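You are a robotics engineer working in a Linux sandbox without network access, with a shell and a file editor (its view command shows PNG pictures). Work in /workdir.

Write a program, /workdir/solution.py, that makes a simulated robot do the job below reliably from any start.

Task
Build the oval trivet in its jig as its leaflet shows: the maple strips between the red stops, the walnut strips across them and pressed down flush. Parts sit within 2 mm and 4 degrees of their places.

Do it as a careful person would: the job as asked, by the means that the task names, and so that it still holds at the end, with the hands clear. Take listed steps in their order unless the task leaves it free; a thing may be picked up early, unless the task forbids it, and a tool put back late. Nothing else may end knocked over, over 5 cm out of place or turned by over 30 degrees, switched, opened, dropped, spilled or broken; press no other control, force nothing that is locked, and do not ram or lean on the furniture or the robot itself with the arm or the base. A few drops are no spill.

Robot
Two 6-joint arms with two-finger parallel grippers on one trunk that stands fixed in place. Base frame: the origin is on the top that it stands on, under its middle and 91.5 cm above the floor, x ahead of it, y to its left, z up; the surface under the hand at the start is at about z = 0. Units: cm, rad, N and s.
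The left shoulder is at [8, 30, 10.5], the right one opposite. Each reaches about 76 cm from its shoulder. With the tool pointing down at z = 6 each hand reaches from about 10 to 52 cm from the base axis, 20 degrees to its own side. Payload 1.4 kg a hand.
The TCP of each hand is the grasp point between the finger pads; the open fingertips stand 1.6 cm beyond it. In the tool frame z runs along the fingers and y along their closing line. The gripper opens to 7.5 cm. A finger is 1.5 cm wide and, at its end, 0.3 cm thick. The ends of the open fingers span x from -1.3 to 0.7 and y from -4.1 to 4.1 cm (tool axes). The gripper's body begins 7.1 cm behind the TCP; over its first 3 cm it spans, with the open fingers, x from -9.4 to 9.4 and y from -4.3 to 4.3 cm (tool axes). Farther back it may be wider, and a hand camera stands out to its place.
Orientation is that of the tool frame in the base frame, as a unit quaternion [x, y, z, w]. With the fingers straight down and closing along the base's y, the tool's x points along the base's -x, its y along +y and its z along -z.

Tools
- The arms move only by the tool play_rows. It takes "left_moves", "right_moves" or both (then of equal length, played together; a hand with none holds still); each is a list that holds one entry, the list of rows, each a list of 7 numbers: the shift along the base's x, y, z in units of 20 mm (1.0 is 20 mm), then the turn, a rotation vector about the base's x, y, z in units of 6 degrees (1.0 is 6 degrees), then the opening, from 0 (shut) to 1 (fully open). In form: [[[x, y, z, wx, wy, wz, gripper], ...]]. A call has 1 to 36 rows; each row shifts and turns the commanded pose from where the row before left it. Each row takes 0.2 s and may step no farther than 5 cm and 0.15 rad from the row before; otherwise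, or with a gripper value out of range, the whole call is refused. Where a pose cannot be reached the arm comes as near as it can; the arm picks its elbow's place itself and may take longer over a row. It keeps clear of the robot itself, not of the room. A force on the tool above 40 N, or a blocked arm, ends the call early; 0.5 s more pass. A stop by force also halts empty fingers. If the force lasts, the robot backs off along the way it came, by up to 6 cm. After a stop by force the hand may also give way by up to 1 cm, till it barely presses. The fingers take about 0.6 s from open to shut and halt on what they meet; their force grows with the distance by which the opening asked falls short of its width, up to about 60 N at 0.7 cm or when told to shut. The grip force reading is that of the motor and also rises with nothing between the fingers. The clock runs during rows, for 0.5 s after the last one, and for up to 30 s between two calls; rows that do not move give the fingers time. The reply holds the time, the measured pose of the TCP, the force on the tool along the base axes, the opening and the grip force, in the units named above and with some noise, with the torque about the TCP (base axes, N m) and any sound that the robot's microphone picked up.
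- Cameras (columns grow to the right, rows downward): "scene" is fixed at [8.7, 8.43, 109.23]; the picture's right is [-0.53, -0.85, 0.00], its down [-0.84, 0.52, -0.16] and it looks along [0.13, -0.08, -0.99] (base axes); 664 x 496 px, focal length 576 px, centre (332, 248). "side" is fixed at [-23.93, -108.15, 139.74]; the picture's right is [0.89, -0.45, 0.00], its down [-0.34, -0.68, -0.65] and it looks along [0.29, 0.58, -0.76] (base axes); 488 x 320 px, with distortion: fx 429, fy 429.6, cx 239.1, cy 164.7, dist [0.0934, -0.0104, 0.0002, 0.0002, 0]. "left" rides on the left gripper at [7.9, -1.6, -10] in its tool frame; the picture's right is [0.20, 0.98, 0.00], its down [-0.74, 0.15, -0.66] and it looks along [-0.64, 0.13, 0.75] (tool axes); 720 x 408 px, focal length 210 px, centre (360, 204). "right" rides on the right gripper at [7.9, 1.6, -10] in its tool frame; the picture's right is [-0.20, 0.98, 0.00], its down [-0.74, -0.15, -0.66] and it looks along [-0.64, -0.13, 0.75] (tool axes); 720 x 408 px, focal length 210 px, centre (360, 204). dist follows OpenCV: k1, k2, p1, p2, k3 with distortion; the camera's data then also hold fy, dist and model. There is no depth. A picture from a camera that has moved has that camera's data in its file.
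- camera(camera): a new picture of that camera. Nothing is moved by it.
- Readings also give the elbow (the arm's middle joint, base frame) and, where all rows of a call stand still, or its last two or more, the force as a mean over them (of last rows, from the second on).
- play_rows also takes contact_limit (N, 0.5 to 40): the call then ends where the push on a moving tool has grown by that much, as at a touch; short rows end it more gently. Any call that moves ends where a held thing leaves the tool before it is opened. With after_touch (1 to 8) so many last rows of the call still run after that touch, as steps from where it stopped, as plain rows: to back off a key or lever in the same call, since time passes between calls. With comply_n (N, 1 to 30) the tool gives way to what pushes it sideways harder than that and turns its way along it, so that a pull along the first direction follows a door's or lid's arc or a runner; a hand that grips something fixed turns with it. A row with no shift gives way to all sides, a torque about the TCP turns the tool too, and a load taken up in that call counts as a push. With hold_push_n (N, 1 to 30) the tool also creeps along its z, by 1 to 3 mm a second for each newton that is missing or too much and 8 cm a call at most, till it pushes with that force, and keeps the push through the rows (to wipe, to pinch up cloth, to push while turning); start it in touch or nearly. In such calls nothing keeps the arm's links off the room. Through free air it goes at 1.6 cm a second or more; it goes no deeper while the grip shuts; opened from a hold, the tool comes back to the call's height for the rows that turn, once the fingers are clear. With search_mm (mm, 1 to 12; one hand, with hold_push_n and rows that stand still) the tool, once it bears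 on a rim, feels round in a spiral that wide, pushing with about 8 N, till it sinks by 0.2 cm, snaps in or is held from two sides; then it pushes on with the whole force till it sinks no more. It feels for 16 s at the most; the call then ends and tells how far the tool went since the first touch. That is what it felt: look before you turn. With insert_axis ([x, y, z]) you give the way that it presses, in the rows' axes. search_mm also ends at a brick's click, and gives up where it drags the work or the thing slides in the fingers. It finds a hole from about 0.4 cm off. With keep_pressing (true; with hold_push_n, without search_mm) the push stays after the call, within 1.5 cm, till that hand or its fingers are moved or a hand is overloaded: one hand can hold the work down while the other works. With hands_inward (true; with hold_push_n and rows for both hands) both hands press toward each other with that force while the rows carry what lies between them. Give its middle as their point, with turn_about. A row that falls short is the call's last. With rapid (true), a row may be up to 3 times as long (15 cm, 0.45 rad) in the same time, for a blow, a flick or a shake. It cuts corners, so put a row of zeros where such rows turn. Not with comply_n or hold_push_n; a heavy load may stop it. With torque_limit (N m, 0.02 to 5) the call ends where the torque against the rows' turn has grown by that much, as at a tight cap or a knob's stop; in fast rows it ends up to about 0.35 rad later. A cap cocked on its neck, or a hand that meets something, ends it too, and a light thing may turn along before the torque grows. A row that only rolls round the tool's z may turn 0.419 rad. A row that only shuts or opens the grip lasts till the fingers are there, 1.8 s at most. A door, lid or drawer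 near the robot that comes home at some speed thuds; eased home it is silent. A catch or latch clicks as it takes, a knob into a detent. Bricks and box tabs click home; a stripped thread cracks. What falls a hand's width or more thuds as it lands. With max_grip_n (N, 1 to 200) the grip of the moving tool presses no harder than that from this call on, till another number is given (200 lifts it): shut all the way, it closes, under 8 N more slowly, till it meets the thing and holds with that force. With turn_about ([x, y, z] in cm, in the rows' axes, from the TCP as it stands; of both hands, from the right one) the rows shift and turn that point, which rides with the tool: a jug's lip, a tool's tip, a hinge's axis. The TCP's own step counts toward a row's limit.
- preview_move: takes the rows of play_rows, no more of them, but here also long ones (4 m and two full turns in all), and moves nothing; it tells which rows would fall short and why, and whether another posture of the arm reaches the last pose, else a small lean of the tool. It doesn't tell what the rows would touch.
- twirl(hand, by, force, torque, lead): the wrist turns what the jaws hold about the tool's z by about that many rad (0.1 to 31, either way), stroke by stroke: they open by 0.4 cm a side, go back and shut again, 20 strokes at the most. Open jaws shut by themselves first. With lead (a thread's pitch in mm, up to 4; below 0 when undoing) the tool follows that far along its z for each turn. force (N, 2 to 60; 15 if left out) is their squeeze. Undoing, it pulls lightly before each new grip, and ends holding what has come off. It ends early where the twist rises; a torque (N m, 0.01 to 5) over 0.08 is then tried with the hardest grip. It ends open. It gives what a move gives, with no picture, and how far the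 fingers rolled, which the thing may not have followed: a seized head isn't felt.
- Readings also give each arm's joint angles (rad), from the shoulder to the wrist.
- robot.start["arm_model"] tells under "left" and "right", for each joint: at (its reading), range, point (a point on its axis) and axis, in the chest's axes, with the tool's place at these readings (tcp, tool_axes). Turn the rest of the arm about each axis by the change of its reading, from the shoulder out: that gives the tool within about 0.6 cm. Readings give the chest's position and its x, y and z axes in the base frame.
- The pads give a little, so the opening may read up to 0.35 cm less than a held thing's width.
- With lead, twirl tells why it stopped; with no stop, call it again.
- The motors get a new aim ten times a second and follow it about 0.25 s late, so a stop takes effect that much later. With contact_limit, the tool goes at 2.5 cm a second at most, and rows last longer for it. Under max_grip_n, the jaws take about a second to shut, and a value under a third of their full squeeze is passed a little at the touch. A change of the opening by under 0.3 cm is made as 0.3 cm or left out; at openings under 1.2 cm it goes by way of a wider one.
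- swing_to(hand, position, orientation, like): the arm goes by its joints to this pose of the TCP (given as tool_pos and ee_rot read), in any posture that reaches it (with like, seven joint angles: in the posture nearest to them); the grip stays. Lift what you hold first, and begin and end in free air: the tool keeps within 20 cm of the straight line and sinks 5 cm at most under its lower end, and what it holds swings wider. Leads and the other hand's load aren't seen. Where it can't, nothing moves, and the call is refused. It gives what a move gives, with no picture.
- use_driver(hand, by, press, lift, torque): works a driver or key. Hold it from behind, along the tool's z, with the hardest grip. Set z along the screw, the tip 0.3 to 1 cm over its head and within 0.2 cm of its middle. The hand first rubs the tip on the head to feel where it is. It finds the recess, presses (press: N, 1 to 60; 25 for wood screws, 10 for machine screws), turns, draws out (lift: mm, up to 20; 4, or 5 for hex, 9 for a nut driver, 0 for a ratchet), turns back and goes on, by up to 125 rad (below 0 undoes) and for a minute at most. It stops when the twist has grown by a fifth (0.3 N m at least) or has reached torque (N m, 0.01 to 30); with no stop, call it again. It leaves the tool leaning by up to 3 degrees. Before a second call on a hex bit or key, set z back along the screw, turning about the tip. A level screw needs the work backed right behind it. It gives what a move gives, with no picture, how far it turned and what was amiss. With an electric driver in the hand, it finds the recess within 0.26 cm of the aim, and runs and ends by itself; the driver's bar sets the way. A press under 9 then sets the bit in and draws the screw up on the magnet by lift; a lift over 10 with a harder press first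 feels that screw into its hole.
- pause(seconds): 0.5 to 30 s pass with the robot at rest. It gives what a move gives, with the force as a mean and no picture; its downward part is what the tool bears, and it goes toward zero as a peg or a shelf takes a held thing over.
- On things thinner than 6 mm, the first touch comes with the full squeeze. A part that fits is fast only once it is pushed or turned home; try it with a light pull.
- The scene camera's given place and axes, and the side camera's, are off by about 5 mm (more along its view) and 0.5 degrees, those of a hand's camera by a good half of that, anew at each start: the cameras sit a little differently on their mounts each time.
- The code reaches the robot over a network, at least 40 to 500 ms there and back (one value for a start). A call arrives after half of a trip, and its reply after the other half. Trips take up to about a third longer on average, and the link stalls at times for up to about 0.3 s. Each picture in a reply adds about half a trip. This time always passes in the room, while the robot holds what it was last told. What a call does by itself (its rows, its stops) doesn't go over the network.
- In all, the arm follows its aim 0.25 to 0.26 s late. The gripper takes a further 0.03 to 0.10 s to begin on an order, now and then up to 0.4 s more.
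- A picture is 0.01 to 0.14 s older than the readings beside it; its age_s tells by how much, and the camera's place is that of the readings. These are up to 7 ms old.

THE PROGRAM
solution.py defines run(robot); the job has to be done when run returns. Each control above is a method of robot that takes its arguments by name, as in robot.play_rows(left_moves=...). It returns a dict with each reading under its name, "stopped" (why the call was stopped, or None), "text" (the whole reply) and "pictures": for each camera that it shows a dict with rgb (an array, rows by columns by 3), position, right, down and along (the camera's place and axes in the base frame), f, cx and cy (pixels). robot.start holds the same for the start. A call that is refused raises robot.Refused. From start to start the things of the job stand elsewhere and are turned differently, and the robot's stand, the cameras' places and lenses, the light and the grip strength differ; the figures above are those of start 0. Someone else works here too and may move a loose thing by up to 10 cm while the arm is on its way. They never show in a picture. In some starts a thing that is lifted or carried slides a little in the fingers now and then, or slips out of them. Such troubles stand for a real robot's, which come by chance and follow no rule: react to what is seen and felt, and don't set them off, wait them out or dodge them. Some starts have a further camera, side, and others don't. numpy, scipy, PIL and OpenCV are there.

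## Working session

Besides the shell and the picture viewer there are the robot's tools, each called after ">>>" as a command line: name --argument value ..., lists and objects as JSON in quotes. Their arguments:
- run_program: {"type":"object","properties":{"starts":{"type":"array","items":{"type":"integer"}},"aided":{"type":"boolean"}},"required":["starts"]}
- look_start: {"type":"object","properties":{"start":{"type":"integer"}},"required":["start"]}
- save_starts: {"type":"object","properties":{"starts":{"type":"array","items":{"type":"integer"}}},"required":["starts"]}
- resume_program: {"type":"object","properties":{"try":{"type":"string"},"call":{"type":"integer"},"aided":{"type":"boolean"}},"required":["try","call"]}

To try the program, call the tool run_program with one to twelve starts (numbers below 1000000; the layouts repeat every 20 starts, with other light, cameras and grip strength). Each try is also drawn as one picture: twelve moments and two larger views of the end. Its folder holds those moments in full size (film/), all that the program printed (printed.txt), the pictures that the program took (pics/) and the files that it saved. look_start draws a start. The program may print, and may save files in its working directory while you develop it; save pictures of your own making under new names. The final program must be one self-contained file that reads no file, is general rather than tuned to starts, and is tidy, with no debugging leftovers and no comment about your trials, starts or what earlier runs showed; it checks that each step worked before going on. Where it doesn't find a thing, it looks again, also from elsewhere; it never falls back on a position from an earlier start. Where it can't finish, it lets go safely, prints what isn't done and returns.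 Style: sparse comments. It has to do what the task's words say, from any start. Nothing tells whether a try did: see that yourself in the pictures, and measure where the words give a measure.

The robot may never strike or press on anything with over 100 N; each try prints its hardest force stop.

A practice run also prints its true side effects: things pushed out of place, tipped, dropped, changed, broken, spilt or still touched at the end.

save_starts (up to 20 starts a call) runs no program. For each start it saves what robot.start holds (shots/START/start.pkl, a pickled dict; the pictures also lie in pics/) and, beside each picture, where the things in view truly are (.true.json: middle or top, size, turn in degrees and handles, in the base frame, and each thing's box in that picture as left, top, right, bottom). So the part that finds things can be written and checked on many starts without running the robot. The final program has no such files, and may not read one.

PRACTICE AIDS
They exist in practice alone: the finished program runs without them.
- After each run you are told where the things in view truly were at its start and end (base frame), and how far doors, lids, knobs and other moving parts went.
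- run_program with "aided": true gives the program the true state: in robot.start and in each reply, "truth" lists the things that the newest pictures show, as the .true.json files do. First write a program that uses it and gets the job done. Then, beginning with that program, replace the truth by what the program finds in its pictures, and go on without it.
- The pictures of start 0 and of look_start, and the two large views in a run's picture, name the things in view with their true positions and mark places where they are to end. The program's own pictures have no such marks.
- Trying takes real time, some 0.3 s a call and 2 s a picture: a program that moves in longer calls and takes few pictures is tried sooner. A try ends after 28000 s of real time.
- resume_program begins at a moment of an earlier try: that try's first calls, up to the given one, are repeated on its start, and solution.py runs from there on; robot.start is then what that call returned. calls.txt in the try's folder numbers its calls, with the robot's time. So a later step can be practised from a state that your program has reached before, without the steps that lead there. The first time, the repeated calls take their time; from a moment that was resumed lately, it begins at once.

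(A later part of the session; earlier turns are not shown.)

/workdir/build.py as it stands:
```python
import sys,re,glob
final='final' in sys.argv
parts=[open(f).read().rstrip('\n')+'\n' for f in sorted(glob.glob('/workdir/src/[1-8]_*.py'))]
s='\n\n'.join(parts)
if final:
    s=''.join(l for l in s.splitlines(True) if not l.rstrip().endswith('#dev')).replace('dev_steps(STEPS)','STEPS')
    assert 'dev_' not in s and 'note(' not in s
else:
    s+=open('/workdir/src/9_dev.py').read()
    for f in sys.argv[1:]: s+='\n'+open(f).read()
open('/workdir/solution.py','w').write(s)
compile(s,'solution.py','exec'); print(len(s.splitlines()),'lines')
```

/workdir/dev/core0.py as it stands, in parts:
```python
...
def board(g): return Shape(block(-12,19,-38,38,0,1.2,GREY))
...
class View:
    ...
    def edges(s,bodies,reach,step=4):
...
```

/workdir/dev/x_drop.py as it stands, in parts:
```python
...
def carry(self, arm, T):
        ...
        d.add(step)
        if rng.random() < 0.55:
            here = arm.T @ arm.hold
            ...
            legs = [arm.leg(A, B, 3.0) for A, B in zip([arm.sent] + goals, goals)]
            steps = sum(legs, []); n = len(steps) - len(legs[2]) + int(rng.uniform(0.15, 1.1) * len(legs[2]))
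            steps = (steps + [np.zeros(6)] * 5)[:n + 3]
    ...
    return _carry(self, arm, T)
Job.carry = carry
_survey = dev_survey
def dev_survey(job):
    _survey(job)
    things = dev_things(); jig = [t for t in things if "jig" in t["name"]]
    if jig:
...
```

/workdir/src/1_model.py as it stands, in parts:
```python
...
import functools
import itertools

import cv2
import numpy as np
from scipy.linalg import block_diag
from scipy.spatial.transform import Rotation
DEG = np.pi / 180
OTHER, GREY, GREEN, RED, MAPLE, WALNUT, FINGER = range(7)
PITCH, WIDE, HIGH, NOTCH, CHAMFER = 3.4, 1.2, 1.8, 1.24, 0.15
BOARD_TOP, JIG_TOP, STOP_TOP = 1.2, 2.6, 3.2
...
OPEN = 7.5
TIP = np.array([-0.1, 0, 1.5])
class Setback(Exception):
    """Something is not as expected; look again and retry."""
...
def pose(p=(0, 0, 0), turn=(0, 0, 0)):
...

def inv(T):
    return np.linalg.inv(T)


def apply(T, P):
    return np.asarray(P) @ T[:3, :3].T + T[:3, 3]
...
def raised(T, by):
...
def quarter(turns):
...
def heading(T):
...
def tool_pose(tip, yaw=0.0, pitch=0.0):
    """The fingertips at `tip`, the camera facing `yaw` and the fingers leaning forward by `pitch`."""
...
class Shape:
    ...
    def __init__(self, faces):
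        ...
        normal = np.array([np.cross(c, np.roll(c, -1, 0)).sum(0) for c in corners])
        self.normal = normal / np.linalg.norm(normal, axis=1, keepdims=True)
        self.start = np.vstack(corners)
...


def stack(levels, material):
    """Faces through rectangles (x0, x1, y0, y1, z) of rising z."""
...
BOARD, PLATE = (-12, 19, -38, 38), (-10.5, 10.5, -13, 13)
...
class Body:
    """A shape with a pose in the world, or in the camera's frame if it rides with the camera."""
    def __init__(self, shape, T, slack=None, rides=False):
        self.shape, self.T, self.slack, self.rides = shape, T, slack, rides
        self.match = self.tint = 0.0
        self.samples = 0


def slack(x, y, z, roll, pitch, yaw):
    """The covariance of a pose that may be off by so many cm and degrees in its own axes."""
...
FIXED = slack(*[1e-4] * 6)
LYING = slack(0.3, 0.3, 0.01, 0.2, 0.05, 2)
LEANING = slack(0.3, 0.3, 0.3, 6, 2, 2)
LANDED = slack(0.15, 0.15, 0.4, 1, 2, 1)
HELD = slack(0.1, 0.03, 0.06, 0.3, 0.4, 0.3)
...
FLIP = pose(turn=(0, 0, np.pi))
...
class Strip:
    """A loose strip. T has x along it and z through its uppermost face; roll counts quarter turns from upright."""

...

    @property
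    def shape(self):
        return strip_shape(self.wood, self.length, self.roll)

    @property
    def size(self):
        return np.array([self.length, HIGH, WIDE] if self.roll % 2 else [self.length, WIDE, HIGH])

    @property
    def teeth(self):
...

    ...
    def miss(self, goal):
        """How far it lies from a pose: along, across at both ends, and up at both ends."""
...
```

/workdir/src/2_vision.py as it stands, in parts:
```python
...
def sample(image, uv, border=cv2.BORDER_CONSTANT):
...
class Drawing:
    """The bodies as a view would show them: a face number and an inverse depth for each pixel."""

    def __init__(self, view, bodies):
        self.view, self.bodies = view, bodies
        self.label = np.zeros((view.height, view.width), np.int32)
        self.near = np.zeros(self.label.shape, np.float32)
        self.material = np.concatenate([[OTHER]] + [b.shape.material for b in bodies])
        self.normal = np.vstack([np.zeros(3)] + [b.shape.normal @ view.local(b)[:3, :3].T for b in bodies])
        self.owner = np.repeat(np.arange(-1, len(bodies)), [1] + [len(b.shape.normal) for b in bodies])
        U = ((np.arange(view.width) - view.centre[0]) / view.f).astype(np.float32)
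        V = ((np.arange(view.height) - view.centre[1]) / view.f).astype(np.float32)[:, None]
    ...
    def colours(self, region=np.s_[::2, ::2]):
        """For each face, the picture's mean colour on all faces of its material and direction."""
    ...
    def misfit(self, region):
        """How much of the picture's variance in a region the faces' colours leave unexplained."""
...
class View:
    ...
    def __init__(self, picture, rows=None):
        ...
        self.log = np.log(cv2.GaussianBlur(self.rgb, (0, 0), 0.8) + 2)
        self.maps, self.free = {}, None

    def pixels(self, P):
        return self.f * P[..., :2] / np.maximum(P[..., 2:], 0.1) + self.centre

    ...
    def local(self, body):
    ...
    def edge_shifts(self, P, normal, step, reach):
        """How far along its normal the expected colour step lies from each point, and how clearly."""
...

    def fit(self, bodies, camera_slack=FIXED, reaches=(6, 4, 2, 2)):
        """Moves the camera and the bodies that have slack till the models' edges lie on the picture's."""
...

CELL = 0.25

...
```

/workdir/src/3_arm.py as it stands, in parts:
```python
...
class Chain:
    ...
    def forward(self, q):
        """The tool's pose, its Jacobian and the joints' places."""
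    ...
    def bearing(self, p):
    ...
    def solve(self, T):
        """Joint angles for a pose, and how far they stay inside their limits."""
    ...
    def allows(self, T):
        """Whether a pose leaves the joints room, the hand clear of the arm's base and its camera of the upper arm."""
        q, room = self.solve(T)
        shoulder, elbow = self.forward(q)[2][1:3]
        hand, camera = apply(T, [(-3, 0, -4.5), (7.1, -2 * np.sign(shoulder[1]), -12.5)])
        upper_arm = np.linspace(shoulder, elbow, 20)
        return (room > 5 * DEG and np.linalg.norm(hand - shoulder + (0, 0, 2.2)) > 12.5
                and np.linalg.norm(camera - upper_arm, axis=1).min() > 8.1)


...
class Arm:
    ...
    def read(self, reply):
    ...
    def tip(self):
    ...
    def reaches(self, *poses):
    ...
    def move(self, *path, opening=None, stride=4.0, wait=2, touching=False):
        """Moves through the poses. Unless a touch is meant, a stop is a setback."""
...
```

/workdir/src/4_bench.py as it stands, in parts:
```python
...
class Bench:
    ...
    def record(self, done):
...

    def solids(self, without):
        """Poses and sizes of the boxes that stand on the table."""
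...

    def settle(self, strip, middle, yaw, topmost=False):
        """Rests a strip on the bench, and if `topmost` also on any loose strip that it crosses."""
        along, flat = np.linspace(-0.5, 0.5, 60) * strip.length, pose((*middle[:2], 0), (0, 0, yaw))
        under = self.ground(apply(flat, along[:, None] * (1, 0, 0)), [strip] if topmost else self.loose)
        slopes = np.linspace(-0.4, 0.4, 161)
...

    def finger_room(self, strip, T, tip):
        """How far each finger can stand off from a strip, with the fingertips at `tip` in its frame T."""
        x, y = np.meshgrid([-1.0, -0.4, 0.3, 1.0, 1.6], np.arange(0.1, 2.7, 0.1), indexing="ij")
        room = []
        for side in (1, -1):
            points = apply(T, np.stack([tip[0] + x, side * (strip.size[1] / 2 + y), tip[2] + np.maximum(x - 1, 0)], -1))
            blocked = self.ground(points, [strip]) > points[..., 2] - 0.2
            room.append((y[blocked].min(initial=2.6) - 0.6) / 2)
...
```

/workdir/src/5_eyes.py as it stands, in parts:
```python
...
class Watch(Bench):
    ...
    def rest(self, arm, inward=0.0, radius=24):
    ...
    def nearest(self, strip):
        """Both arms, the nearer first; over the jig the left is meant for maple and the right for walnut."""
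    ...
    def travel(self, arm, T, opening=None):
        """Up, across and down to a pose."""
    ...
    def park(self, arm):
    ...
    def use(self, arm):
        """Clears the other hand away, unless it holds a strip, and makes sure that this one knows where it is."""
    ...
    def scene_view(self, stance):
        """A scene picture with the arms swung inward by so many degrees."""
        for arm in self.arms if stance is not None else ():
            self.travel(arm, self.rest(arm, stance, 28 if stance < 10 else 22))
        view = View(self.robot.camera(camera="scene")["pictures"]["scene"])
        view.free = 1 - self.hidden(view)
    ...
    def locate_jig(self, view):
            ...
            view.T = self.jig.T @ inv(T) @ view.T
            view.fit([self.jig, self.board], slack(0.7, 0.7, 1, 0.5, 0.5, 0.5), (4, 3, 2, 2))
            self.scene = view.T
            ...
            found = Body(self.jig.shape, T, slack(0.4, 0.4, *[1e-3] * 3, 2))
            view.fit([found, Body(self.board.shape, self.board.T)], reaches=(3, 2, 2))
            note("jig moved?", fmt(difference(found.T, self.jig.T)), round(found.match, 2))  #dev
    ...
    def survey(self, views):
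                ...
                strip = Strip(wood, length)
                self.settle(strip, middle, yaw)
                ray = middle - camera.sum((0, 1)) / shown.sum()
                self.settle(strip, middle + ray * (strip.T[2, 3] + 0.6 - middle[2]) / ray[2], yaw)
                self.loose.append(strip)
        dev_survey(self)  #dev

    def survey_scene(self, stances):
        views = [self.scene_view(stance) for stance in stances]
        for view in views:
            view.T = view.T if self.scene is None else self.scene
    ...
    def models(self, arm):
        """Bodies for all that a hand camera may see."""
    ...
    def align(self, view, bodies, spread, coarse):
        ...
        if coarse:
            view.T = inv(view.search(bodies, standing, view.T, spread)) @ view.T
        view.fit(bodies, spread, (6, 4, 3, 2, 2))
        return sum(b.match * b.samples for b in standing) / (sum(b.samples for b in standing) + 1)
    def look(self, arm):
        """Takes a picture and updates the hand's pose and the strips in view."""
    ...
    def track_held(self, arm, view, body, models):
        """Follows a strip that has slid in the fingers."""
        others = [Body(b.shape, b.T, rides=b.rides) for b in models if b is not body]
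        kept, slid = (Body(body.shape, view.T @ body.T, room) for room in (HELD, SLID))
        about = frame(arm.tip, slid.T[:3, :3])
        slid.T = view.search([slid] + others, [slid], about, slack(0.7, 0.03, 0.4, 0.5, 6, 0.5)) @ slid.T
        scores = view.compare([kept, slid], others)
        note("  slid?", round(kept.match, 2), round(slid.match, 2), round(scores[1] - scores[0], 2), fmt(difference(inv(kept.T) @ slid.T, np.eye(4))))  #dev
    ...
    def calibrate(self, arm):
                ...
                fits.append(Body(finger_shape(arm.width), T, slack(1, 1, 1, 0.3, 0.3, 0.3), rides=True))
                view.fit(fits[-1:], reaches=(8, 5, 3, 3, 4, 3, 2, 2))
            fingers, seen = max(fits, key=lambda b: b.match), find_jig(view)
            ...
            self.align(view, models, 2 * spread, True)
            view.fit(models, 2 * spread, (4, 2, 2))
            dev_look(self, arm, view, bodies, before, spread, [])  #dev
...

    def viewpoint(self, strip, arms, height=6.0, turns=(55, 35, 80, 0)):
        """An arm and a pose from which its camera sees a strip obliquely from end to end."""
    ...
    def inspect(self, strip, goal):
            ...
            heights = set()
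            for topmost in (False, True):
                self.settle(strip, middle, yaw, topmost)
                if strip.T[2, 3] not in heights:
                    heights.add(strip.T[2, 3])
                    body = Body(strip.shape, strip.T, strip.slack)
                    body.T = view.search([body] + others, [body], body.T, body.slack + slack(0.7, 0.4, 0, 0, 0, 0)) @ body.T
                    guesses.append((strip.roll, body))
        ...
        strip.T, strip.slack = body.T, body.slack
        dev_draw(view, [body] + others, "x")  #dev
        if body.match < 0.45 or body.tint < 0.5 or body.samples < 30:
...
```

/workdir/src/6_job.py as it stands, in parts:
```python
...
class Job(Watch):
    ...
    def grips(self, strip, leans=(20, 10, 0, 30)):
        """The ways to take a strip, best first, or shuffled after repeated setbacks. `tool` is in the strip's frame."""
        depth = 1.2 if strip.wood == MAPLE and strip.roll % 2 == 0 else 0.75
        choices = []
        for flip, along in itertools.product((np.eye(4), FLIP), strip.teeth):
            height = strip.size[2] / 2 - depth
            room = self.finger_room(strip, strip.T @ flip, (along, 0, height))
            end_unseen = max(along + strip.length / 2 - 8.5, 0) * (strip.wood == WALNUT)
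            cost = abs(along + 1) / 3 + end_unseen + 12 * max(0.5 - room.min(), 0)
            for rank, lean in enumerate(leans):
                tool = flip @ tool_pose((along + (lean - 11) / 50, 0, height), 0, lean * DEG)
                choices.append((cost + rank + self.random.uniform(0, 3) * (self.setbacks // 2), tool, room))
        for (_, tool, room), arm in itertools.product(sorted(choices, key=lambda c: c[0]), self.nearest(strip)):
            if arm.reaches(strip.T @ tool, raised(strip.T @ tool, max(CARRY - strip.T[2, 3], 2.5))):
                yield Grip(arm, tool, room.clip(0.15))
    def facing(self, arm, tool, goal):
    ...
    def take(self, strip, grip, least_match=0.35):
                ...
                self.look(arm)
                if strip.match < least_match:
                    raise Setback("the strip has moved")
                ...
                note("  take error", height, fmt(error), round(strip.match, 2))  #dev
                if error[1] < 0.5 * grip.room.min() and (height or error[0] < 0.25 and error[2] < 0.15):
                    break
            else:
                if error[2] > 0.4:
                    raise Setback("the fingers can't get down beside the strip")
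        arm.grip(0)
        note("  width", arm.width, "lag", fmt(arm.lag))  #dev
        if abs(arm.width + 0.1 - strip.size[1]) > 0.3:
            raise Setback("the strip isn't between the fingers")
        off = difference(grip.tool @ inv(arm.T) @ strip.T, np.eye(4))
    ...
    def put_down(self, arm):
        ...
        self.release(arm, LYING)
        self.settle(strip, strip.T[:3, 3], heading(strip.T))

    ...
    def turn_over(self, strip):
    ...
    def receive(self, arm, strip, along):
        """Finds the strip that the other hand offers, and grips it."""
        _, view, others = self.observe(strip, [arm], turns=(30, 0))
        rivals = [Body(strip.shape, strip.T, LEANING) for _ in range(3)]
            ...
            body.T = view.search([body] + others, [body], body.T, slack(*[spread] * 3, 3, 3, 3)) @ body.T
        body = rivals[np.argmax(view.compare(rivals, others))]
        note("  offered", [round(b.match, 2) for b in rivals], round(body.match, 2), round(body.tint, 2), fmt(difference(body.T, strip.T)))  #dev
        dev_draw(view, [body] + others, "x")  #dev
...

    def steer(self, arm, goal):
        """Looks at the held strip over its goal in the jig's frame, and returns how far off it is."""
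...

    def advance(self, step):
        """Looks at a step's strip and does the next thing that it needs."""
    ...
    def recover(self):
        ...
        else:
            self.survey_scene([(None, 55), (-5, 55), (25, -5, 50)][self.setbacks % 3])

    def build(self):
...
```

```bash
cd /workdir && cp -r src src_bak_019 && python3 - <<'E'
from dev.sub import sub
V='src/2_vision.py'
sub(V,'''    """The bodies as a view would show them: a face number and an inverse depth for each pixel."""

    def __init__(self, view, bodies):
        self.view, self.bodies = view, bodies
        self.label = np.zeros((view.height, view.width), np.int32)
        self.near = np.zeros(self.label.shape, np.float32)
        self.material = np.concatenate([[OTHER]] + [b.shape.material for b in bodies])
        self.normal = np.vstack([np.zeros(3)] + [b.shape.normal @ view.local(b)[:3, :3].T for b in bodies])
        self.owner = np.repeat(np.arange(-1, len(bodies)), [1] + [len(b.shape.normal) for b in bodies])
''','''    """The bodies as a view would show them before its backdrop: a face and an inverse depth for each pixel."""

    def __init__(self, view, bodies):
        self.view, self.bodies, back = view, bodies, view.backdrop
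        self.label, self.near = back.label.copy(), back.near.copy()
        self.material = np.concatenate([back.material] + [b.shape.material for b in bodies])
        self.normal = np.vstack([back.normal] + [b.shape.normal @ view.local(b)[:3, :3].T for b in bodies])
        self.owner = np.repeat(np.arange(-1, len(bodies)), [len(back.normal)] + [len(b.shape.normal) for b in bodies])
''')
sub(V,'''        self.maps, self.free = {}, None
''','''        self.maps, self.free = {}, None
        blank = np.zeros((self.height, self.width), np.float32)
        self.backdrop = types.SimpleNamespace(label=blank.astype(np.int32), near=blank, material=[OTHER], normal=np.zeros((1, 3)))
''')
sub('src/1_model.py','import itertools\n','import itertools\nimport types\n')
s=open(V).read()
a=s.index('    def fit(self, bodies, camera_slack'); b=s.index('CELL = 0.25')
s=s[:a]+'''    def edge_equations(self, bodies, free, reach):
        """For points on the models' edges: how the camera and the free bodies move them, and where they belong."""
        drawing = Drawing(self, bodies)
        P, normal, inner, outer, worth = map(np.concatenate, zip(*map(drawing.outline, range(len(bodies)))))
        owner, colour = drawing.owner[inner], drawing.colours()
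        shift, weight = self.edge_shifts(P, normal, colour[outer] - colour[inner], reach) if len(P) else (worth, worth)
        pull = self.f * np.c_[normal / P[:, 2:], -(normal * P[:, :2]).sum(1) / P[:, 2] ** 2]
        J = np.zeros((len(P), 6 + 6 * len(free)))
        J[:, :6] = -np.c_[pull, np.cross(P, pull)] * np.array([not b.rides for b in bodies])[owner, None]
        for k, body in enumerate(free, 1):
            T, own = self.local(body), owner == bodies.index(body)
            g = pull[own] @ T[:3, :3]
            J[own, 6 * k:6 * k + 6] = np.c_[g, np.cross(apply(inv(T), P[own]), g)]
        return J, shift, worth * weight, 0.7 + 0.02 * self.f / P[:, 2], owner

    def misfits(self, rivals):
        """How badly each of several models of one thing explains the picture's colours."""
        drawings = [Drawing(self, [body]) for body in rivals]
        region = np.any([drawing.owner[drawing.label] == 0 for drawing in drawings], 0)
        region = cv2.dilate(region.astype(np.uint8), np.ones((3, 3))) > 0
        return np.log([drawing.misfit(region) if region.sum() > 200 else 1 for drawing in drawings])

    def tint(self, body):
        """The share of a model's pixels that have its colour."""
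        drawing = Drawing(self, [body])
        shown = drawing.owner[drawing.label] == 0
        return self.maps[body.shape.material[0]][shown].sum() / max(shown.sum(), 1)

    def clouds(self, bodies):
        """For each material, world points on the standing bodies (weights above 0) and just around them (below 0)."""
        drawing = Drawing(self, bodies)
        material, near = drawing.material[drawing.label], drawing.near
        standing = np.isin(drawing.owner, [i for i, b in enumerate(bodies) if not b.rides])[drawing.label]
        for kind, likeness in self.maps.items():
            own = standing & (material == kind)
            if own.sum() < 60:
                continue
            grown = cv2.dilate(near * own, np.ones((13, 13), np.uint8))
            rim = (grown > 0) & (material != kind) & (material != FINGER)
            points, weights = [], []
            for mask, depth, sign in ((own, near, 1), (rim, grown, -0.7)):
                v, u = (x[::mask.sum() // 200 + 1] for x in np.nonzero(mask))
                points.append(np.c_[(np.c_[u, v] - self.centre) / self.f, np.ones(len(u))] / depth[v, u, None])
                weights.append(np.full(len(u), sign / max(len(u), 1)))
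            yield likeness, apply(self.T, np.vstack(points)), np.concatenate(weights)


def fit(views, bodies, camera_slack=FIXED, reaches=(4, 3, 2, 2)):
    """Moves the camera and the bodies that have slack till the models' edges lie on the pictures'."""
    free = [body for body in bodies if body.slack is not None]
    stiffness = 1.5 * block_diag(inv(camera_slack), *(inv(body.slack) for body in free))
    total = np.zeros(len(stiffness))
    for reach in reaches:
        equations = [view.edge_equations(bodies, free, reach) for view in views]
        J, shift, weight, tolerance, owner = map(np.concatenate, zip(*equations))
        step = np.zeros(len(total))
        for scale in np.array([2, 1, 1, 0.6, 0.6]) * max(reach / 2, 1):
            JW = J.T * (weight / (1 + ((shift - J @ step) / scale) ** 2) ** 2)
            step = np.linalg.solve(JW @ J + stiffness, JW @ shift - stiffness @ total)
        total += step
        for thing, own in zip(views[:1] + free, step.reshape(-1, 6)):
            thing.T = thing.T @ pose(own[:3], own[3:])
    good = (weight > 0) * np.exp(-0.5 * ((shift - J @ step) / tolerance) ** 2)
    for i, body in enumerate(bodies):
        body.samples = (owner == i).sum()
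        body.match = good[owner == i].sum() / max(body.samples, 1)


def compare(views, rivals):
    """Fits rival models of one thing, and scores them by their edges and colours."""
    for body in rivals:
        fit(views, [body])
    return np.array([body.match for body in rivals]) - 0.5 * np.mean([view.misfits(rivals) for view in views], 0)


def scan(views, body, step, count):
    """Shifts a model by up to `count` steps either way, to where it explains the pictures best."""
    counts = np.arange(-count, count + 1)
    tries = [Body(body.shape, body.T @ pose(shift)) for shift in np.outer(counts, step)]
    misfits = np.mean([view.misfits(tries) for view in views], 0)
    if step[0] == PITCH: note("  pitches", (misfits - misfits[count]).round(2))  #dev
    body.T = tries[np.argmin(misfits + 0.02 * (counts != 0))].T


def search(views, bodies, T, spread):
    """The motion, drawn from a spread about frame T, that best lays the standing bodies on their colours."""
    clouds = [(view, likeness, apply(inv(T), P), weights) for view in views for likeness, P, weights in view.clouds(bodies)]
    random, mean, cloud = np.random.default_rng(0), np.zeros(6), spread
    for blur in (6, 4, 3, 2, 1.5, 1, 1):
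        steps = random.multivariate_normal(mean, cloud, 400)
        score = -0.004 * (steps @ inv(spread) * steps).sum(1)
        for view, likeness, P, weights in clouds:
            Q = apply(inv(view.T) @ T, P + steps[:, None, :3] + np.cross(steps[:, None, 3:], P))
            score += sample(cv2.GaussianBlur(likeness, (0, 0), blur), view.pixels(Q)) @ weights
        best = steps[np.argsort(-score)[:30]]
        mean, cloud = best.mean(0), 1.3 * np.cov(best.T) + 0.002 * spread
    return T @ pose(mean[:3], mean[3:]) @ inv(T)


'''+s[b:]
open(V,'w').write(s)

M='src/1_model.py'
sub(M,'''        self.match = self.tint = 0.0
        self.samples = 0
''','''        self.match, self.samples = 0.0, 0
''')
sub(M,'''LANDED =''','''CAUGHT = slack(0.3, 0.3, 0.5, 10, 3, 2)
LANDED =''')
sub(M,'''        return np.array([self.length, HIGH, WIDE] if self.roll % 2 else [self.length, WIDE, HIGH])
''','''        return np.abs(quarter(self.roll)[:3, :3]) @ (self.length, WIDE, HIGH)
''')
sub(M,'''T has x along it and z through its uppermost face; roll counts''','''T has x along it and z upward; roll counts''')

A='src/3_arm.py'
sub(A,'''        """Whether a pose leaves the joints room, the hand clear of the arm's base and its camera of the upper arm."""
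        q, room = self.solve(T)
        shoulder, elbow = self.forward(q)[2][1:3]
        hand, camera = apply(T, [(-3, 0, -4.5), (7.1, -2 * np.sign(shoulder[1]), -12.5)])
        upper_arm = np.linspace(shoulder, elbow, 20)
        return (room > 5 * DEG and np.linalg.norm(hand - shoulder + (0, 0, 2.2)) > 12.5
                and np.linalg.norm(camera - upper_arm, axis=1).min() > 8.1)
''','''        """Whether a pose leaves the joints room, the elbow bent, and the hand and its camera clear of the arm."""
        q, room = self.solve(T)
        shoulder, elbow, wrist = self.forward(q)[2][1:4]
        hand, camera = apply(T, [(-3, 0, -4.5), (7.1, -2 * np.sign(shoulder[1]), -12.5)])
        return (room > 5 * DEG and norm(wrist - shoulder) < 0.97 * (norm(wrist - elbow) + norm(elbow - shoulder))
                and norm(hand - shoulder + (0, 0, 2.2)) > 12.5
                and norm(camera - np.linspace(shoulder, elbow, 20), axis=1).min() > 8.1)
''')
sub(M,'''from scipy.linalg import block_diag''','''from numpy.linalg import inv, norm
from scipy.linalg import block_diag''')
sub(M,'''def inv(T):
    return np.linalg.inv(T)


''','')

E='src/5_eyes.py'
sub(E,'''            view.fit([self.jig, self.board], slack(0.7, 0.7, 1, 0.5, 0.5, 0.5), (4, 3, 2, 2))''','''            fit([view], [self.jig, self.board], slack(0.7, 0.7, 1, 0.5, 0.5, 0.5))''')
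sub(E,'''            view.fit([found, Body(self.board.shape, self.board.T)], reaches=(3, 2, 2))''','''            fit([view], [found, Body(self.board.shape, self.board.T)])''')
sub(E,'''            view.T = inv(view.search(bodies, standing, view.T, spread)) @ view.T
        view.fit(bodies, spread, (6, 4, 3, 2, 2))''','''            view.T = inv(search([view], bodies, view.T, spread)) @ view.T
        fit([view], bodies, spread, (6, 4, 3, 2, 2))''')
sub(E,'''        others = [Body(b.shape, b.T, rides=b.rides) for b in models if b is not body]
''','''        view.backdrop = Drawing(view, [other for other in models if other is not body])
''')
sub(E,'''view.search([slid] + others, [slid], about,''','''search([view], [slid], about,''')
sub(E,'''view.compare([kept, slid], others)''','''compare([view], [kept, slid])''')
sub(E,'''view.fit(fits[-1:], reaches=''','''fit([view], fits[-1:], reaches=''')
sub(E,'''view.fit(models, 2 * spread, (4, 2, 2))''','''fit([view], models, 2 * spread, (4, 2, 2))''')
sub(E,'''        """A scene picture with the arms swung inward by so many degrees."""
        for arm in self.arms if stance is not None else ():
            self.travel(arm, self.rest(arm, stance, 28 if stance < 10 else 22))
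''','''        """A scene picture with the two arms swung inward by so many degrees."""
        for arm, inward in sorted(zip(self.arms, stance), key=lambda pair: pair[1]):
            self.travel(arm, self.rest(arm, inward, 28 if inward < 10 else 22))
''')
sub(E,'''        views = [self.scene_view(stance) for stance in stances]
''','''        for arm in sorted(self.arms, key=lambda arm: -abs(arm.tip[1] - arm.chain.points[0, 1])):
            self.park(arm)
        views = [self.scene_view(stance) for stance in stances]
''')
s=open(E).read()
a=s.index('    def viewpoint(self')
s=s[:a]+'''    def viewpoints(self, strip, arms, height, turns):
        """Arms and poses from which their cameras see a strip obliquely from end to end, best first."""
        middle = strip.T[:3, 3]
        for turn, arm, lean in itertools.product(turns, arms, (10, 20, 0, 30, -10)):
            back = lean / 10 - 0.5 + max(strip.length / 2 * np.cos(turn * DEG) - 6.5, 0)
            yaws = heading(strip.T) + np.array([turn, -turn, 180 + turn, 180 - turn]) * DEG
            for yaw in sorted(yaws, key=lambda yaw: -np.cos(yaw - arm.chain.bearing(middle)))[:2]:
                T = tool_pose(apply(pose(middle, (0, 0, yaw)), (-back, 0, height)), yaw, lean * DEG)
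                if arm.reaches(T):
                    yield arm, T

    def observe(self, strip, arms, height=6.0, turns=(55, 35, 80, 0), unlike=()):
        """Looks at a strip, from another side than the views `unlike` did. All else becomes the view's backdrop."""
        choices = list(itertools.islice(self.viewpoints(strip, arms, height, turns), 12 if unlike else 3))
        if not choices:
            raise Setback("no hand can get over the strip")
        arm, T = choices[self.setbacks // 2 % len(choices)]
        for view in unlike:
            across = [abs(((T @ arm.mount - view.T)[:3, 3] @ strip.T[:3, 1])) for arm, T in choices]
            arm, T = choices[np.argmax(np.minimum(across, 10))]
        self.use(arm)
        self.travel(arm, T, OPEN)
        view = self.look(arm)
        view.backdrop = Drawing(view, [body for key, body in self.models(arm).items() if key is not strip])
        return arm, view

    def guesses(self, strip, goal, views):
        """Models of a strip in its goal, if that is near, and on each of its faces, each with its roll.

        Given two views, a strip on uneven ground is also tried sunk into it, and on each of its edges."""
        guesses, trial = [], Strip(strip.wood, strip.length)
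        if np.abs(strip.miss(goal)[:3]).max() < 1.5:
            guesses += [(0, Body(trial.shape, raised(goal, z), LANDED)) for z in (0, 0.8)]
        for trial.roll in np.arange(0, 4, 0.5):
            heights = set()
            for topmost in (False, True):
                self.settle(trial, strip.T[:3, 3], heading(strip.T), topmost, strip)
                caught = len(views) > 1 and trial.slack is LEANING
                if trial.T[2, 3] not in heights and (caught or trial.roll % 1 == 0):
                    heights.add(trial.T[2, 3])
                    body = Body(trial.shape, raised(trial.T, -0.5 * caught), CAUGHT if caught else trial.slack)
                    body.T = search(views, [body], body.T, body.slack + slack(0.7, 0.4, 0, 0, 0, 0)) @ body.T
                    guesses.append((trial.roll, body))
        return guesses

    def inspect(self, strip, goal):
        """Finds how a strip lies. Unless the first view clearly shows it upright, a second one is taken."""
        views, guesses, expected = [], [], strip.T
        for _ in range(2):
            arm, view = self.observe(strip, self.nearest(strip), unlike=views)
            views.append(view)
            guesses += self.guesses(strip, goal, views)
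            scores = compare(views, [body for _, body in guesses])
            if len(views) > 1 or guesses[scores.argmax()][1].match < 0.6:
                for roll, body in [guesses[i] for i in np.argsort(-scores)[:6]]:
                    guesses.append((roll, Body(body.shape, body.T, body.slack)))
                    for step, count in (((0, 0.2, 0), 4), ((0.35, 0, 0), 11), ((0, 0.2, 0), 2)):
                        scan(views, guesses[-1][1], step, count)
                scores = compare(views, [body for _, body in guesses])
            note("  rolls", len(views), *(f"{guesses[i][0]:g}:{guesses[i][1].match:.2f}/{guesses[i][1].samples}/z{guesses[i][1].T[2, 3]:.1f}={scores[i] - max(scores):.2f}" for i in np.argsort(-scores)[:7]))  #dev
            strip.roll, body = guesses[scores.argmax()]
            scan(views, body, (PITCH, 0, 0), 2)
            fit(views, [body], reaches=(3, 2, 2))
            strip.T, strip.slack = body.T, LYING
            dev_draw(view, [body], "x")  #dev
            if view.tint(body) < 0.5 or body.samples < 30:
                break
            clear = body.match > 0.7 and not strip.roll and np.abs(strip.miss(expected)[:3]).max() < 1.2
            if clear or len(views) > 1 and body.match > 0.4:
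                return arm
        raise Setback("the strip is not where it was seen")

    def seek_on_lattice(self, length):
        """Looks from the side for a walnut strip on top of the laid ones, where it doesn't show from above."""
        strip = Strip(WALNUT, length, raised(self.jig.T, JIG_TOP + 1.5 * HIGH))
        _, view = self.observe(strip, self.nearest(strip), height=8.0)
        body = Body(strip.shape, strip.T, LYING)
        for step, count in (((0, 0.4, 0), 24), ((0.4, 0, 0), 16), ((0, 0.2, 0), 4)):
            scan([view], body, step, count)
        fit([view], [body])
        note("  on lattice?", apply(inv(self.jig.T), body.T[:3, 3]).round(1), round(body.match, 2), round(view.tint(body), 2))  #dev
        if view.tint(body) > 0.75:
            strip.T = body.T
            self.loose.append(strip)
'''
open(E,'w').write(s)
B='src/4_bench.py'
sub(B,'''    def settle(self, strip, middle, yaw, topmost=False):
        """Rests a strip on the bench, and if `topmost` also on any loose strip that it crosses."""
''','''    def settle(self, strip, middle, yaw, without):
        """Rests a strip on whatever lies under it."""
''')
sub(B,'''[strip] if topmost else self.loose)''','''without)''')
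sub(E,'''            for topmost in (False, True):
                self.settle(trial, strip.T[:3, 3], heading(strip.T), topmost, strip)
''','''            for without in (self.loose, [strip]):
                self.settle(trial, strip.T[:3, 3], heading(strip.T), without)
''')
sub(E,'''self.settle(strip, middle, yaw)''','''self.settle(strip, middle, yaw, self.loose)''')
sub(E,'''/ ray[2], yaw)''','''/ ray[2], yaw, self.loose)''')
sub(E,'''                self.loose.append(strip)
        dev_survey(self)  #dev
''','''                self.loose.append(strip)
                wanted.remove(length)
            if wanted and wood == WALNUT and any(step[0] == WALNUT for step in self.done):
                self.seek_on_lattice(wanted[0])
        dev_survey(self)  #dev
''')
J='src/6_job.py'
sub(J,'''self.settle(strip, strip.T[:3, 3], heading(strip.T))''','''self.settle(strip, strip.T[:3, 3], heading(strip.T), self.loose)''')
sub(J,'''        _, view, others = self.observe(strip, [arm], turns=(30, 0))''','''        _, view = self.observe(strip, [arm], turns=(30, 0))''')
sub(J,'''view.search([body] + others, [body], body.T,''','''search([view], [body], body.T,''')
sub(J,'''view.compare(rivals, others)''','''compare([view], rivals)''')
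sub(J,''' round(body.tint, 2),''','')
sub(J,'''dev_draw(view, [body] + others, "x")''','''dev_draw(view, [body], "x")''')
E
sed -i 's/np\.linalg\.norm/norm/g' src/[1-8]*.py; grep -n "def audit" -A22 src/6_job.py
```

```text
266:    def audit(self):
267-        """Looks over the uppermost layer; any strip that no longer sits in its place counts as loose again."""
268-        top = WALNUT if any(step[0] == WALNUT for step in self.done) else MAPLE
269-        laid = {step: Strip(*step[:2], self.goal(step)) for step in self.done if step[0] == top}
270-        middle = Strip(*STEPS[0][:2], self.goal(STEPS[0]))
271-        arm, view, _ = self.observe(middle, self.nearest(list(laid.values())[-1]), height=9.0, turns=(45, 25, 0))
272-        bodies = [Body(strip.shape, self.goal(step), LANDED) for step, strip in laid.items()]
273-        self.record([step for step in self.done if step not in laid])
274-        view.fit(bodies + [Body(b.shape, b.T, rides=b.rides) for b in self.models(arm).values()], reaches=(4, 3, 2, 2))
275-        dev_draw(view, bodies + list(self.models(arm).values()), "x")  #dev
276-        for (step, strip), body in zip(laid.items(), bodies):
277-            strip.T, strip.slack, strip.match = body.T, LANDED, body.match
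278-            if body.samples < 25 or self.sits(strip, step, 0.4) and body.match > 0.4:
279-                self.record(self.done + [step])
280-            else:
281-                note("AUDIT flags", step)  #dev
282-                self.loose.append(strip)
283-
284-    def recover(self):
285-        """Empties the hands and finds everything anew, from other viewpoints each time."""
286-        for arm in self.arms:
287-            if arm.held:
288-                arm.grip(0)
```

```bash
cd /workdir && python3 - <<'E'
from dev.sub import sub
V='src/2_vision.py'; E='src/5_eyes.py'; J='src/6_job.py'; B='src/4_bench.py'
sub(V,'''        blank = np.zeros((self.height, self.width), np.float32)
        self.backdrop = types.SimpleNamespace(label=blank.astype(np.int32), near=blank, material=[OTHER], normal=np.zeros((1, 3)))
''','''        self.set_backdrop([])

    def set_backdrop(self, bodies):
        """Draws the bodies that stay as they are while others are fitted."""
        blank = np.zeros((self.height, self.width), np.float32)
        self.backdrop = SimpleNamespace(label=blank.astype(np.int32), near=blank, material=[OTHER], normal=np.zeros((1, 3)))
        self.backdrop = Drawing(self, bodies)
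''')
sub('src/1_model.py','import types\n','from types import SimpleNamespace\n')
sub(E,'''view.backdrop = Drawing(view, [other for other in models if other is not body])''','''view.set_backdrop([other for other in models if other is not body])''')
sub(E,'''view.backdrop = Drawing(view, [body for key, body in self.models(arm).items() if key is not strip])''','''view.set_backdrop([body for key, body in self.models(arm).items() if key is not strip])''')
sub(J,'''        arm, view, _ = self.observe(middle''','''        arm, view = self.observe(middle''')
sub(J,'''        view.fit(bodies + [Body(b.shape, b.T, rides=b.rides) for b in self.models(arm).values()], reaches=(4, 3, 2, 2))
        dev_draw(view, bodies + list(self.models(arm).values()), "x")  #dev
''','''        view.set_backdrop(list(self.models(arm).values()))
        fit([view], bodies)
        dev_draw(view, bodies, "x")  #dev
''')
sub(J,'''            self.survey_scene([(None, 55), (-5, 55), (25, -5, 50)][self.setbacks % 3])
''','''            self.survey_scene([(25, 25)] * (self.setbacks % 3 == 2) + [(55, 0), (0, 55)])
''')
sub(B,'''    def finger_room(self, strip, T, tip):
        """How far each finger can stand off from a strip, with the fingertips at `tip` in its frame T."""
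''','''    def finger_room(self, strip, T, along):
        """How far each finger can stand off from a strip at pose T when it is gripped at `along`."""
''')
sub(B,'''np.stack([tip[0] + x, side * (strip.size[1] / 2 + y), tip[2] + np.maximum(x - 1, 0)], -1))''','''np.stack([along + x, side * (strip.size[1] / 2 + y), strip.grip_level + np.maximum(x - 1, 0)], -1))''')
sub(B,'''> points[..., 2] - 0.2''','''> points[..., 2] - 0.05''')
sub('src/1_model.py','''    @property
    def ends(self):''','''    @property
    def grip_level(self):
        """The fingertips' height over its middle; an upright walnut is held high, clear of the maple."""
        if self.roll % 1:
            return -0.3
        return self.size[2] / 2 - (1.2 if self.wood == MAPLE and self.roll % 2 == 0 else 0.75)

    @property
    def ends(self):''')
sub(J,'''        depth = 1.2 if strip.wood == MAPLE and strip.roll % 2 == 0 else 0.75
        choices = []
''','''        choices = []
''')
sub(J,'''            height = strip.size[2] / 2 - depth
            room = self.finger_room(strip, strip.T @ flip, (along, 0, height))
''','''            room = self.finger_room(strip, strip.T @ flip, along)
''')
sub(J,'''(along + (lean - 11) / 50, 0, height)''','''(along + (lean - 11) / 50, 0, strip.grip_level)''')
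sub(J,'''        for (_, tool, room), arm in itertools.product(sorted(choices, key=lambda c: c[0]), self.nearest(strip)):
''','''        choices = [choice for choice in choices if choice[2].min() >= 0] or choices
        for (_, tool, room), arm in itertools.product(sorted(choices, key=lambda c: c[0]), self.nearest(strip)):
''')
sub(J,'''                if error[1] < 0.5 * grip.room.min() and (height or error[0] < 0.25 and error[2] < 0.15):
                    break
            else:
                if error[2] > 0.4:
                    raise Setback("the fingers can't get down beside the strip")
        arm.grip(0)
        note("  width", arm.width, "lag", fmt(arm.lag))  #dev
        if abs(arm.width + 0.1 - strip.size[1]) > 0.3:
''','''                if error[1] < 0.5 * grip.room.min() and (height or error[0] < 0.25 and error[2] < 0.15):
                    break
                if not height and error[2] > (0.3 if attempt else 0.5):
                    raise Setback("the fingers can't get down beside the strip")
        arm.grip(0)
        note("  width", arm.width, "lag", fmt(arm.lag))  #dev
        if arm.width < 0.8 or abs(arm.width + 0.1 - strip.size[1]) > 0.3 and strip.roll % 1 == 0:
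''')
sub(J,'''                if strip.match < least_match:''','''                if strip.match < least_match * (1 if height else 0.6):''')
sub(J,'''    def steer(self, arm, goal):''','''    def make_room(self, strip):
        """If no finger fits beside a strip, pushes it along to where one does. Returns whether it did."""
        def room(T):
            return max(self.finger_room(strip, T, along).min() for along in strip.teeth)

        if room(strip.T) >= 0:
            return False
        half, under = strip.length / 2, strip.T[2, 3] - strip.size[2] / 2
        for distance, flip in itertools.product(range(2, 12), (np.eye(4), FLIP)):
            T = strip.T @ flip
            lane = apply(T, np.outer(np.arange(-half - 2.5, half + distance, 0.3), (1, 0, 0)))
            ground = self.ground(lane, [strip])
            if room(T @ pose((distance - 1, 0, 0))) < 0.3 or ground.max() > under + 0.3 or not ground[len(lane) * 2 // 3]:
                continue
            for arm, turn, lean in itertools.product(self.nearest(strip), (0, np.pi), (10, 20, 0)):
                start, end = (T @ tool_pose((x - half - 0.8, 0, 0), turn, lean * DEG) for x in (-1, distance))
                if arm.reaches(start, end, raised(start, 5)):
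                    note("push", arm.side, distance, turn, lean)  #dev
                    self.use(arm)
                    self.travel(arm, raised(start, 2.5), 0)
                    self.look(arm)
                    arm.move(start, end, stride=0.6, touching=True)
                    arm.move(raised(arm.T, 3), stride=1.0)
                    strip.T = T @ pose((distance, 0, 0)) @ flip
                    return True
        return False

    def steer(self, arm, goal):''')
s=open(J).read()
a=s.index('    def advance(self'); b=s.index('    def audit(self')
s=s[:a]+'''    def fetch(self, strip, step):
        """Takes an upright strip and lays it in its place, or first moves it to where that can be done."""
        for grip in self.grips(strip):
            goal = self.facing(grip.arm, grip.tool, self.goal(step))
            if goal is not None and abs(apply(grip.tool, TIP)[0]) < strip.length / 2 - 1.2:
                goal = inv(self.jig.T) @ goal
                self.take(strip, grip)
                return self.lay(grip.arm, goal)
        self.shift(strip)

    def advance(self, step):
        """Looks at a step's strip, or first at any other that is in the way, and does the next thing that it needs."""
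        goal = self.goal(step)
        alike = [s for s in self.loose if (s.wood, s.length) == step[:2]]
        strays = [s for s in self.loose if s not in alike and s.slack is not LANDED and self.on_jig(s)]
        if not alike:
            raise Setback("the strip was not found")
        strip = min(strays or alike, key=lambda s: norm(s.T[:2, 3] - goal[:2, 3]) - 20 * s.T[2, 3])
        arm = self.inspect(strip, goal)
        if strays:
            if self.on_jig(strip) and not self.make_room(strip):
                self.shift(strip)
        elif self.sits(strip, step) and (strip.wood == MAPLE or self.presses):
            self.loose.remove(strip)
            self.record(self.done + [step])
            self.presses = self.setbacks = 0
        elif strip.wood == WALNUT and self.presses < 3 and self.sits(strip, step, 1.2):
            self.press(arm, strip, goal)
        elif not self.make_room(strip):
            self.presses = 0
            if strip.roll % 1:
                self.shift(strip)
            elif strip.roll:
                self.turn_over(strip)
            else:
                self.fetch(strip, step)

'''+s[b:]
open(J,'w').write(s)
sub(B,'''    def settle(self''','''    def on_jig(self, strip):
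        x, y, _ = apply(inv(self.jig.T) @ strip.T, np.linspace(*strip.ends, 20)).T
        return ((np.abs(x) < PLATE[1]) & (np.abs(y) < PLATE[3] - 0.5)).any()

    def settle(self''')
E
python3 build.py dev/x_drop.py; cat dev/t_insp.py | head -50; python3 dev/t_reach.py
```

```text
1662 lines
"""t_insp.py [noise] [run:n ...]: the current inspect on recorded views, from disturbed starting poses."""
import sys,glob,pickle,time,numpy as np
sys.path.insert(0,'/workdir/dev'); from replay import load
G=load(); globals().update({k:v for k,v in G.items() if not k.startswith('__')})
class R:
    def __init__(s,st): s.start=st
st=pickle.load(open('/workdir/shots/0/start.pkl','rb'))
noise=float(sys.argv[1]); part=[a for a in sys.argv[2:] if a.isdigit()]; want=[a for a in sys.argv[2:] if ':' in a]
os.makedirs('/workdir/view/rp',exist_ok=True); os.chdir('/workdir/view/rp')
lines=[]; G['note']=lambda *a:lines.append(' '.join(map(str,a))); DEV['draw']=bool(want)
rng=np.random.default_rng(1); bad=n=0; margins=[]; t0=time.time()
cases=[c for f in sorted(glob.glob('/workdir/sets/insp_*.pkl')) for c in pickle.load(open(f,'rb'))]
for c in cases[int(part[0])::2] if part else cases:
    name=f"{c['run']}:{c['n']}"
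    if want and name not in want: continue
    job=Job(R(st)); job.jig.T,job.board.T=c['jig'],c['board']; job.record(c['done'])
    for w,L,r,T,me in c['loose']:
        s=Strip(w,L,T); s.roll=r; job.loose.append(s)
        if me: strip=s
    placed=np.abs(strip.miss(c['goal'])[:3]).max()<1.5
    if placed and noise: continue
    roll=0 if name=='013_start1:51' else c['roll']
    strip.T=strip.T@pose(rng.normal(size=3)*(1,.4,0)*noise,(0,0,rng.normal()*2*DEG*noise))
    v=View(dict(rgb=c['rgb'],f=c['f'],cx=c['centre'][0]+.5,cy=c['centre'][1]+.5,position=c['T'][:3,3],right=c['T'][:3,0],down=c['T'][:3,1],along=c['T'][:3,2])); v.classify(c['grey'])
    arm=job.arms[0]; arm.mount,arm.width=c['mount'],c['width']; DEV['n']=c['n']
    job.observe=lambda s,a,**o:(arm,v,[Body(b.shape,b.T,rides=b.rides) for k,b in job.models(arm).items() if k is not s])
    if want:
        cmp=v.compare
        def compare(rivals,others):
            a=[b.T for b in rivals]; r=cmp(rivals,others)
            for T,b in zip(a,rivals): print('   ',fmt(difference(inv(c['result'])@T,np.eye(4))),fmt(difference(inv(c['result'])@b.T,np.eye(4))),round(b.match,2))
            cv2.imwrite('/workdir/view/r.png',np.hstack([v.rgb[...,::-1],np.dstack([v.maps[strip.wood]*255]*3)]))
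            return r
        v.compare=compare
    del lines[:]; before=strip.T
    try: job.inspect(strip,c['goal']); fail=''
    except Setback as e: fail='SETBACK'
    pm=np.array(lines[-1].split('[')[1][:-1].split(),float); margins.append((min(np.delete(pm,2)),name,placed,strip.wood,strip.length))
    e=np.abs(strip.miss(c['result'])).max(); n+=1
    same=strip.roll==roll or roll%2 and strip.roll%2 and (strip.T[:3,0]@c['result'][:3,0]<0)
    if fail or not same or e>.35 or want: bad+=1; print(name,strip.length,fail,'roll',strip.roll,roll,'err',e.round(2),'start',difference(inv(c['result'])@before,np.eye(4))[:2].round(2),*lines,flush=True)
print(bad,'of',n,round((time.time()-t0)/n,2),'s each')
print(*[(round(float(m[0]),2),*m[1:]) for m in sorted(margins)[:8]])
(27.5, -5) l+0.2/20(lr) l+0.2/20(lr) l+0.2/20(lr) l+0.2/20(lr) l+0.2/20(lr) r-1.5/20(lr) r-1.5/20(lr) r-1.5/20(lr) r-1.5/20(lr) r+1.7/10(lr) r-1.5/20(lr)
(32.5, -10) l+0.2/20(lr) l+0.2/20(lr) l+0.2/20(lr) l-3.2/20(r) l+0.2/20(lr) r-1.5/20(lr) r-1.5/20(lr) r-1.5/20(lr) r-1.5/20(r) r-1.5/20(lr) r-1.5/20(r)
(27.5, -10) l+0.2/20(lr) l+0.2/20(lr) l+0.2/20(lr) l+0.2/20(lr) l+0.2/20(lr) r-1.5/20(lr) r-1.5/20(lr) r-1.5/20(lr) r-1.5/20(r) r+1.7/10(lr) r-1.5/20(r)
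(32.5, 5) l+0.2/20(lr) l+0.2/20(lr) l+0.2/20(lr) l+0.2/20(lr) l+0.2/20(lr) r-1.5/20(lr) r-1.5/20(lr) r-1.5/20(lr) r-1.5/20(lr) r-1.3/30(l) r-1.5/20(lr)
(32.5, 0) l+0.2/20(lr) l+0.2/20(lr) l+0.2/20(lr) l+0.2/20(lr) l+0.2/20(lr) r-1.5/20(lr) r-1.5/20(lr) r-1.5/20(lr) r-1.5/20(lr) r-1.5/20(lr) r-1.5/20(lr)
(32.5, -5) l+0.2/20(lr) l+0.2/20(lr) l+0.2/20(lr) l+0.2/20(lr) l+0.2/20(lr) r-1.5/20(lr) r-1.5/20(lr) r-1.5/20(lr) r-1.5/20(lr) r+1.9/20(lr) r-1.5/20(r)
(27.5, 10) l+0.2/20(lr) l+0.2/20(lr) l+0.2/20(lr) l+3.6/20(lr) l+0.2/20(lr) r-1.5/20(lr) r-1.5/20(lr) l-1.5/20(l) r-1.5/20(lr) l-1.3/30(l) r-1.5/20(lr)
(37.5, 0) l+0.2/20(lr) l+0.2/20(lr) l+0.2/20(lr) l+0.2/20(lr) l+0.2/20(lr) r-1.5/20(lr) r-1.5/20(lr) r-1.5/20(lr) r-1.5/20(lr) r-1.5/20(lr) r-1.5/20(lr)
(22.5, 0) l+0.2/20(lr) l+0.2/20(lr) l-0.0/10(lr) l+3.2/0(lr) l+0.2/20(lr) r-1.5/20(lr) r-1.7/10(lr) r-1.5/20(lr) r-1.5/20(lr) r+1.5/0(lr) r-1.5/20(lr)
```

```bash
cd /workdir && sed -i 's/if rng.random() < 0.55:/if rng.random() < (0.85 if step[0] == WALNUT else 0.3):/; s/rng.uniform(0.15, 1.1)/rng.uniform(0.35, 1.1)/' dev/x_drop.py && python3 - <<'E'
from dev.sub import sub
sub('dev/x_drop.py','''Job.carry = carry
''','''Job.carry = carry
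import builtins
def print(*a):
    if a[0] != "Looking again:": builtins.print(*a)
''')
E
python3 build.py dev/x_drop.py; cat > dev/events.sh <<'E'
#!/bin/bash
for d in "$@"; do echo == $d $(tail -1 runs/$d/log.txt); grep "INJECTED\|SETBACK\|STOPPED\|put down\|  truth\|^ *[0-9]* push\|on lattice\|AUDIT\|jig moved\|Error" runs/$d/log.txt | grep -v "SETBACK \(inj\|stopped\|out of\)" | sed -E 's/ [lms][mw]:\[[^]]*(2\.1|3\.5)\]@-?[0-9]+\/0//g' | awk '/truth/{k=$0; sub(/^ *[0-9]+ */,"",k); if(k==p||k=="truth")next; p=k} {print}' | sed -e 's/; the commanded.*//; s/(the readings.*//; s/hand out of reach, approached as far as the arm can//; s/INJECTED DROP/DROP/; s/ [0-9]* of [0-9]* \[.*//' | cut -c1-150; done
E
chmod +x dev/events.sh
```

```text
1665 lines
```

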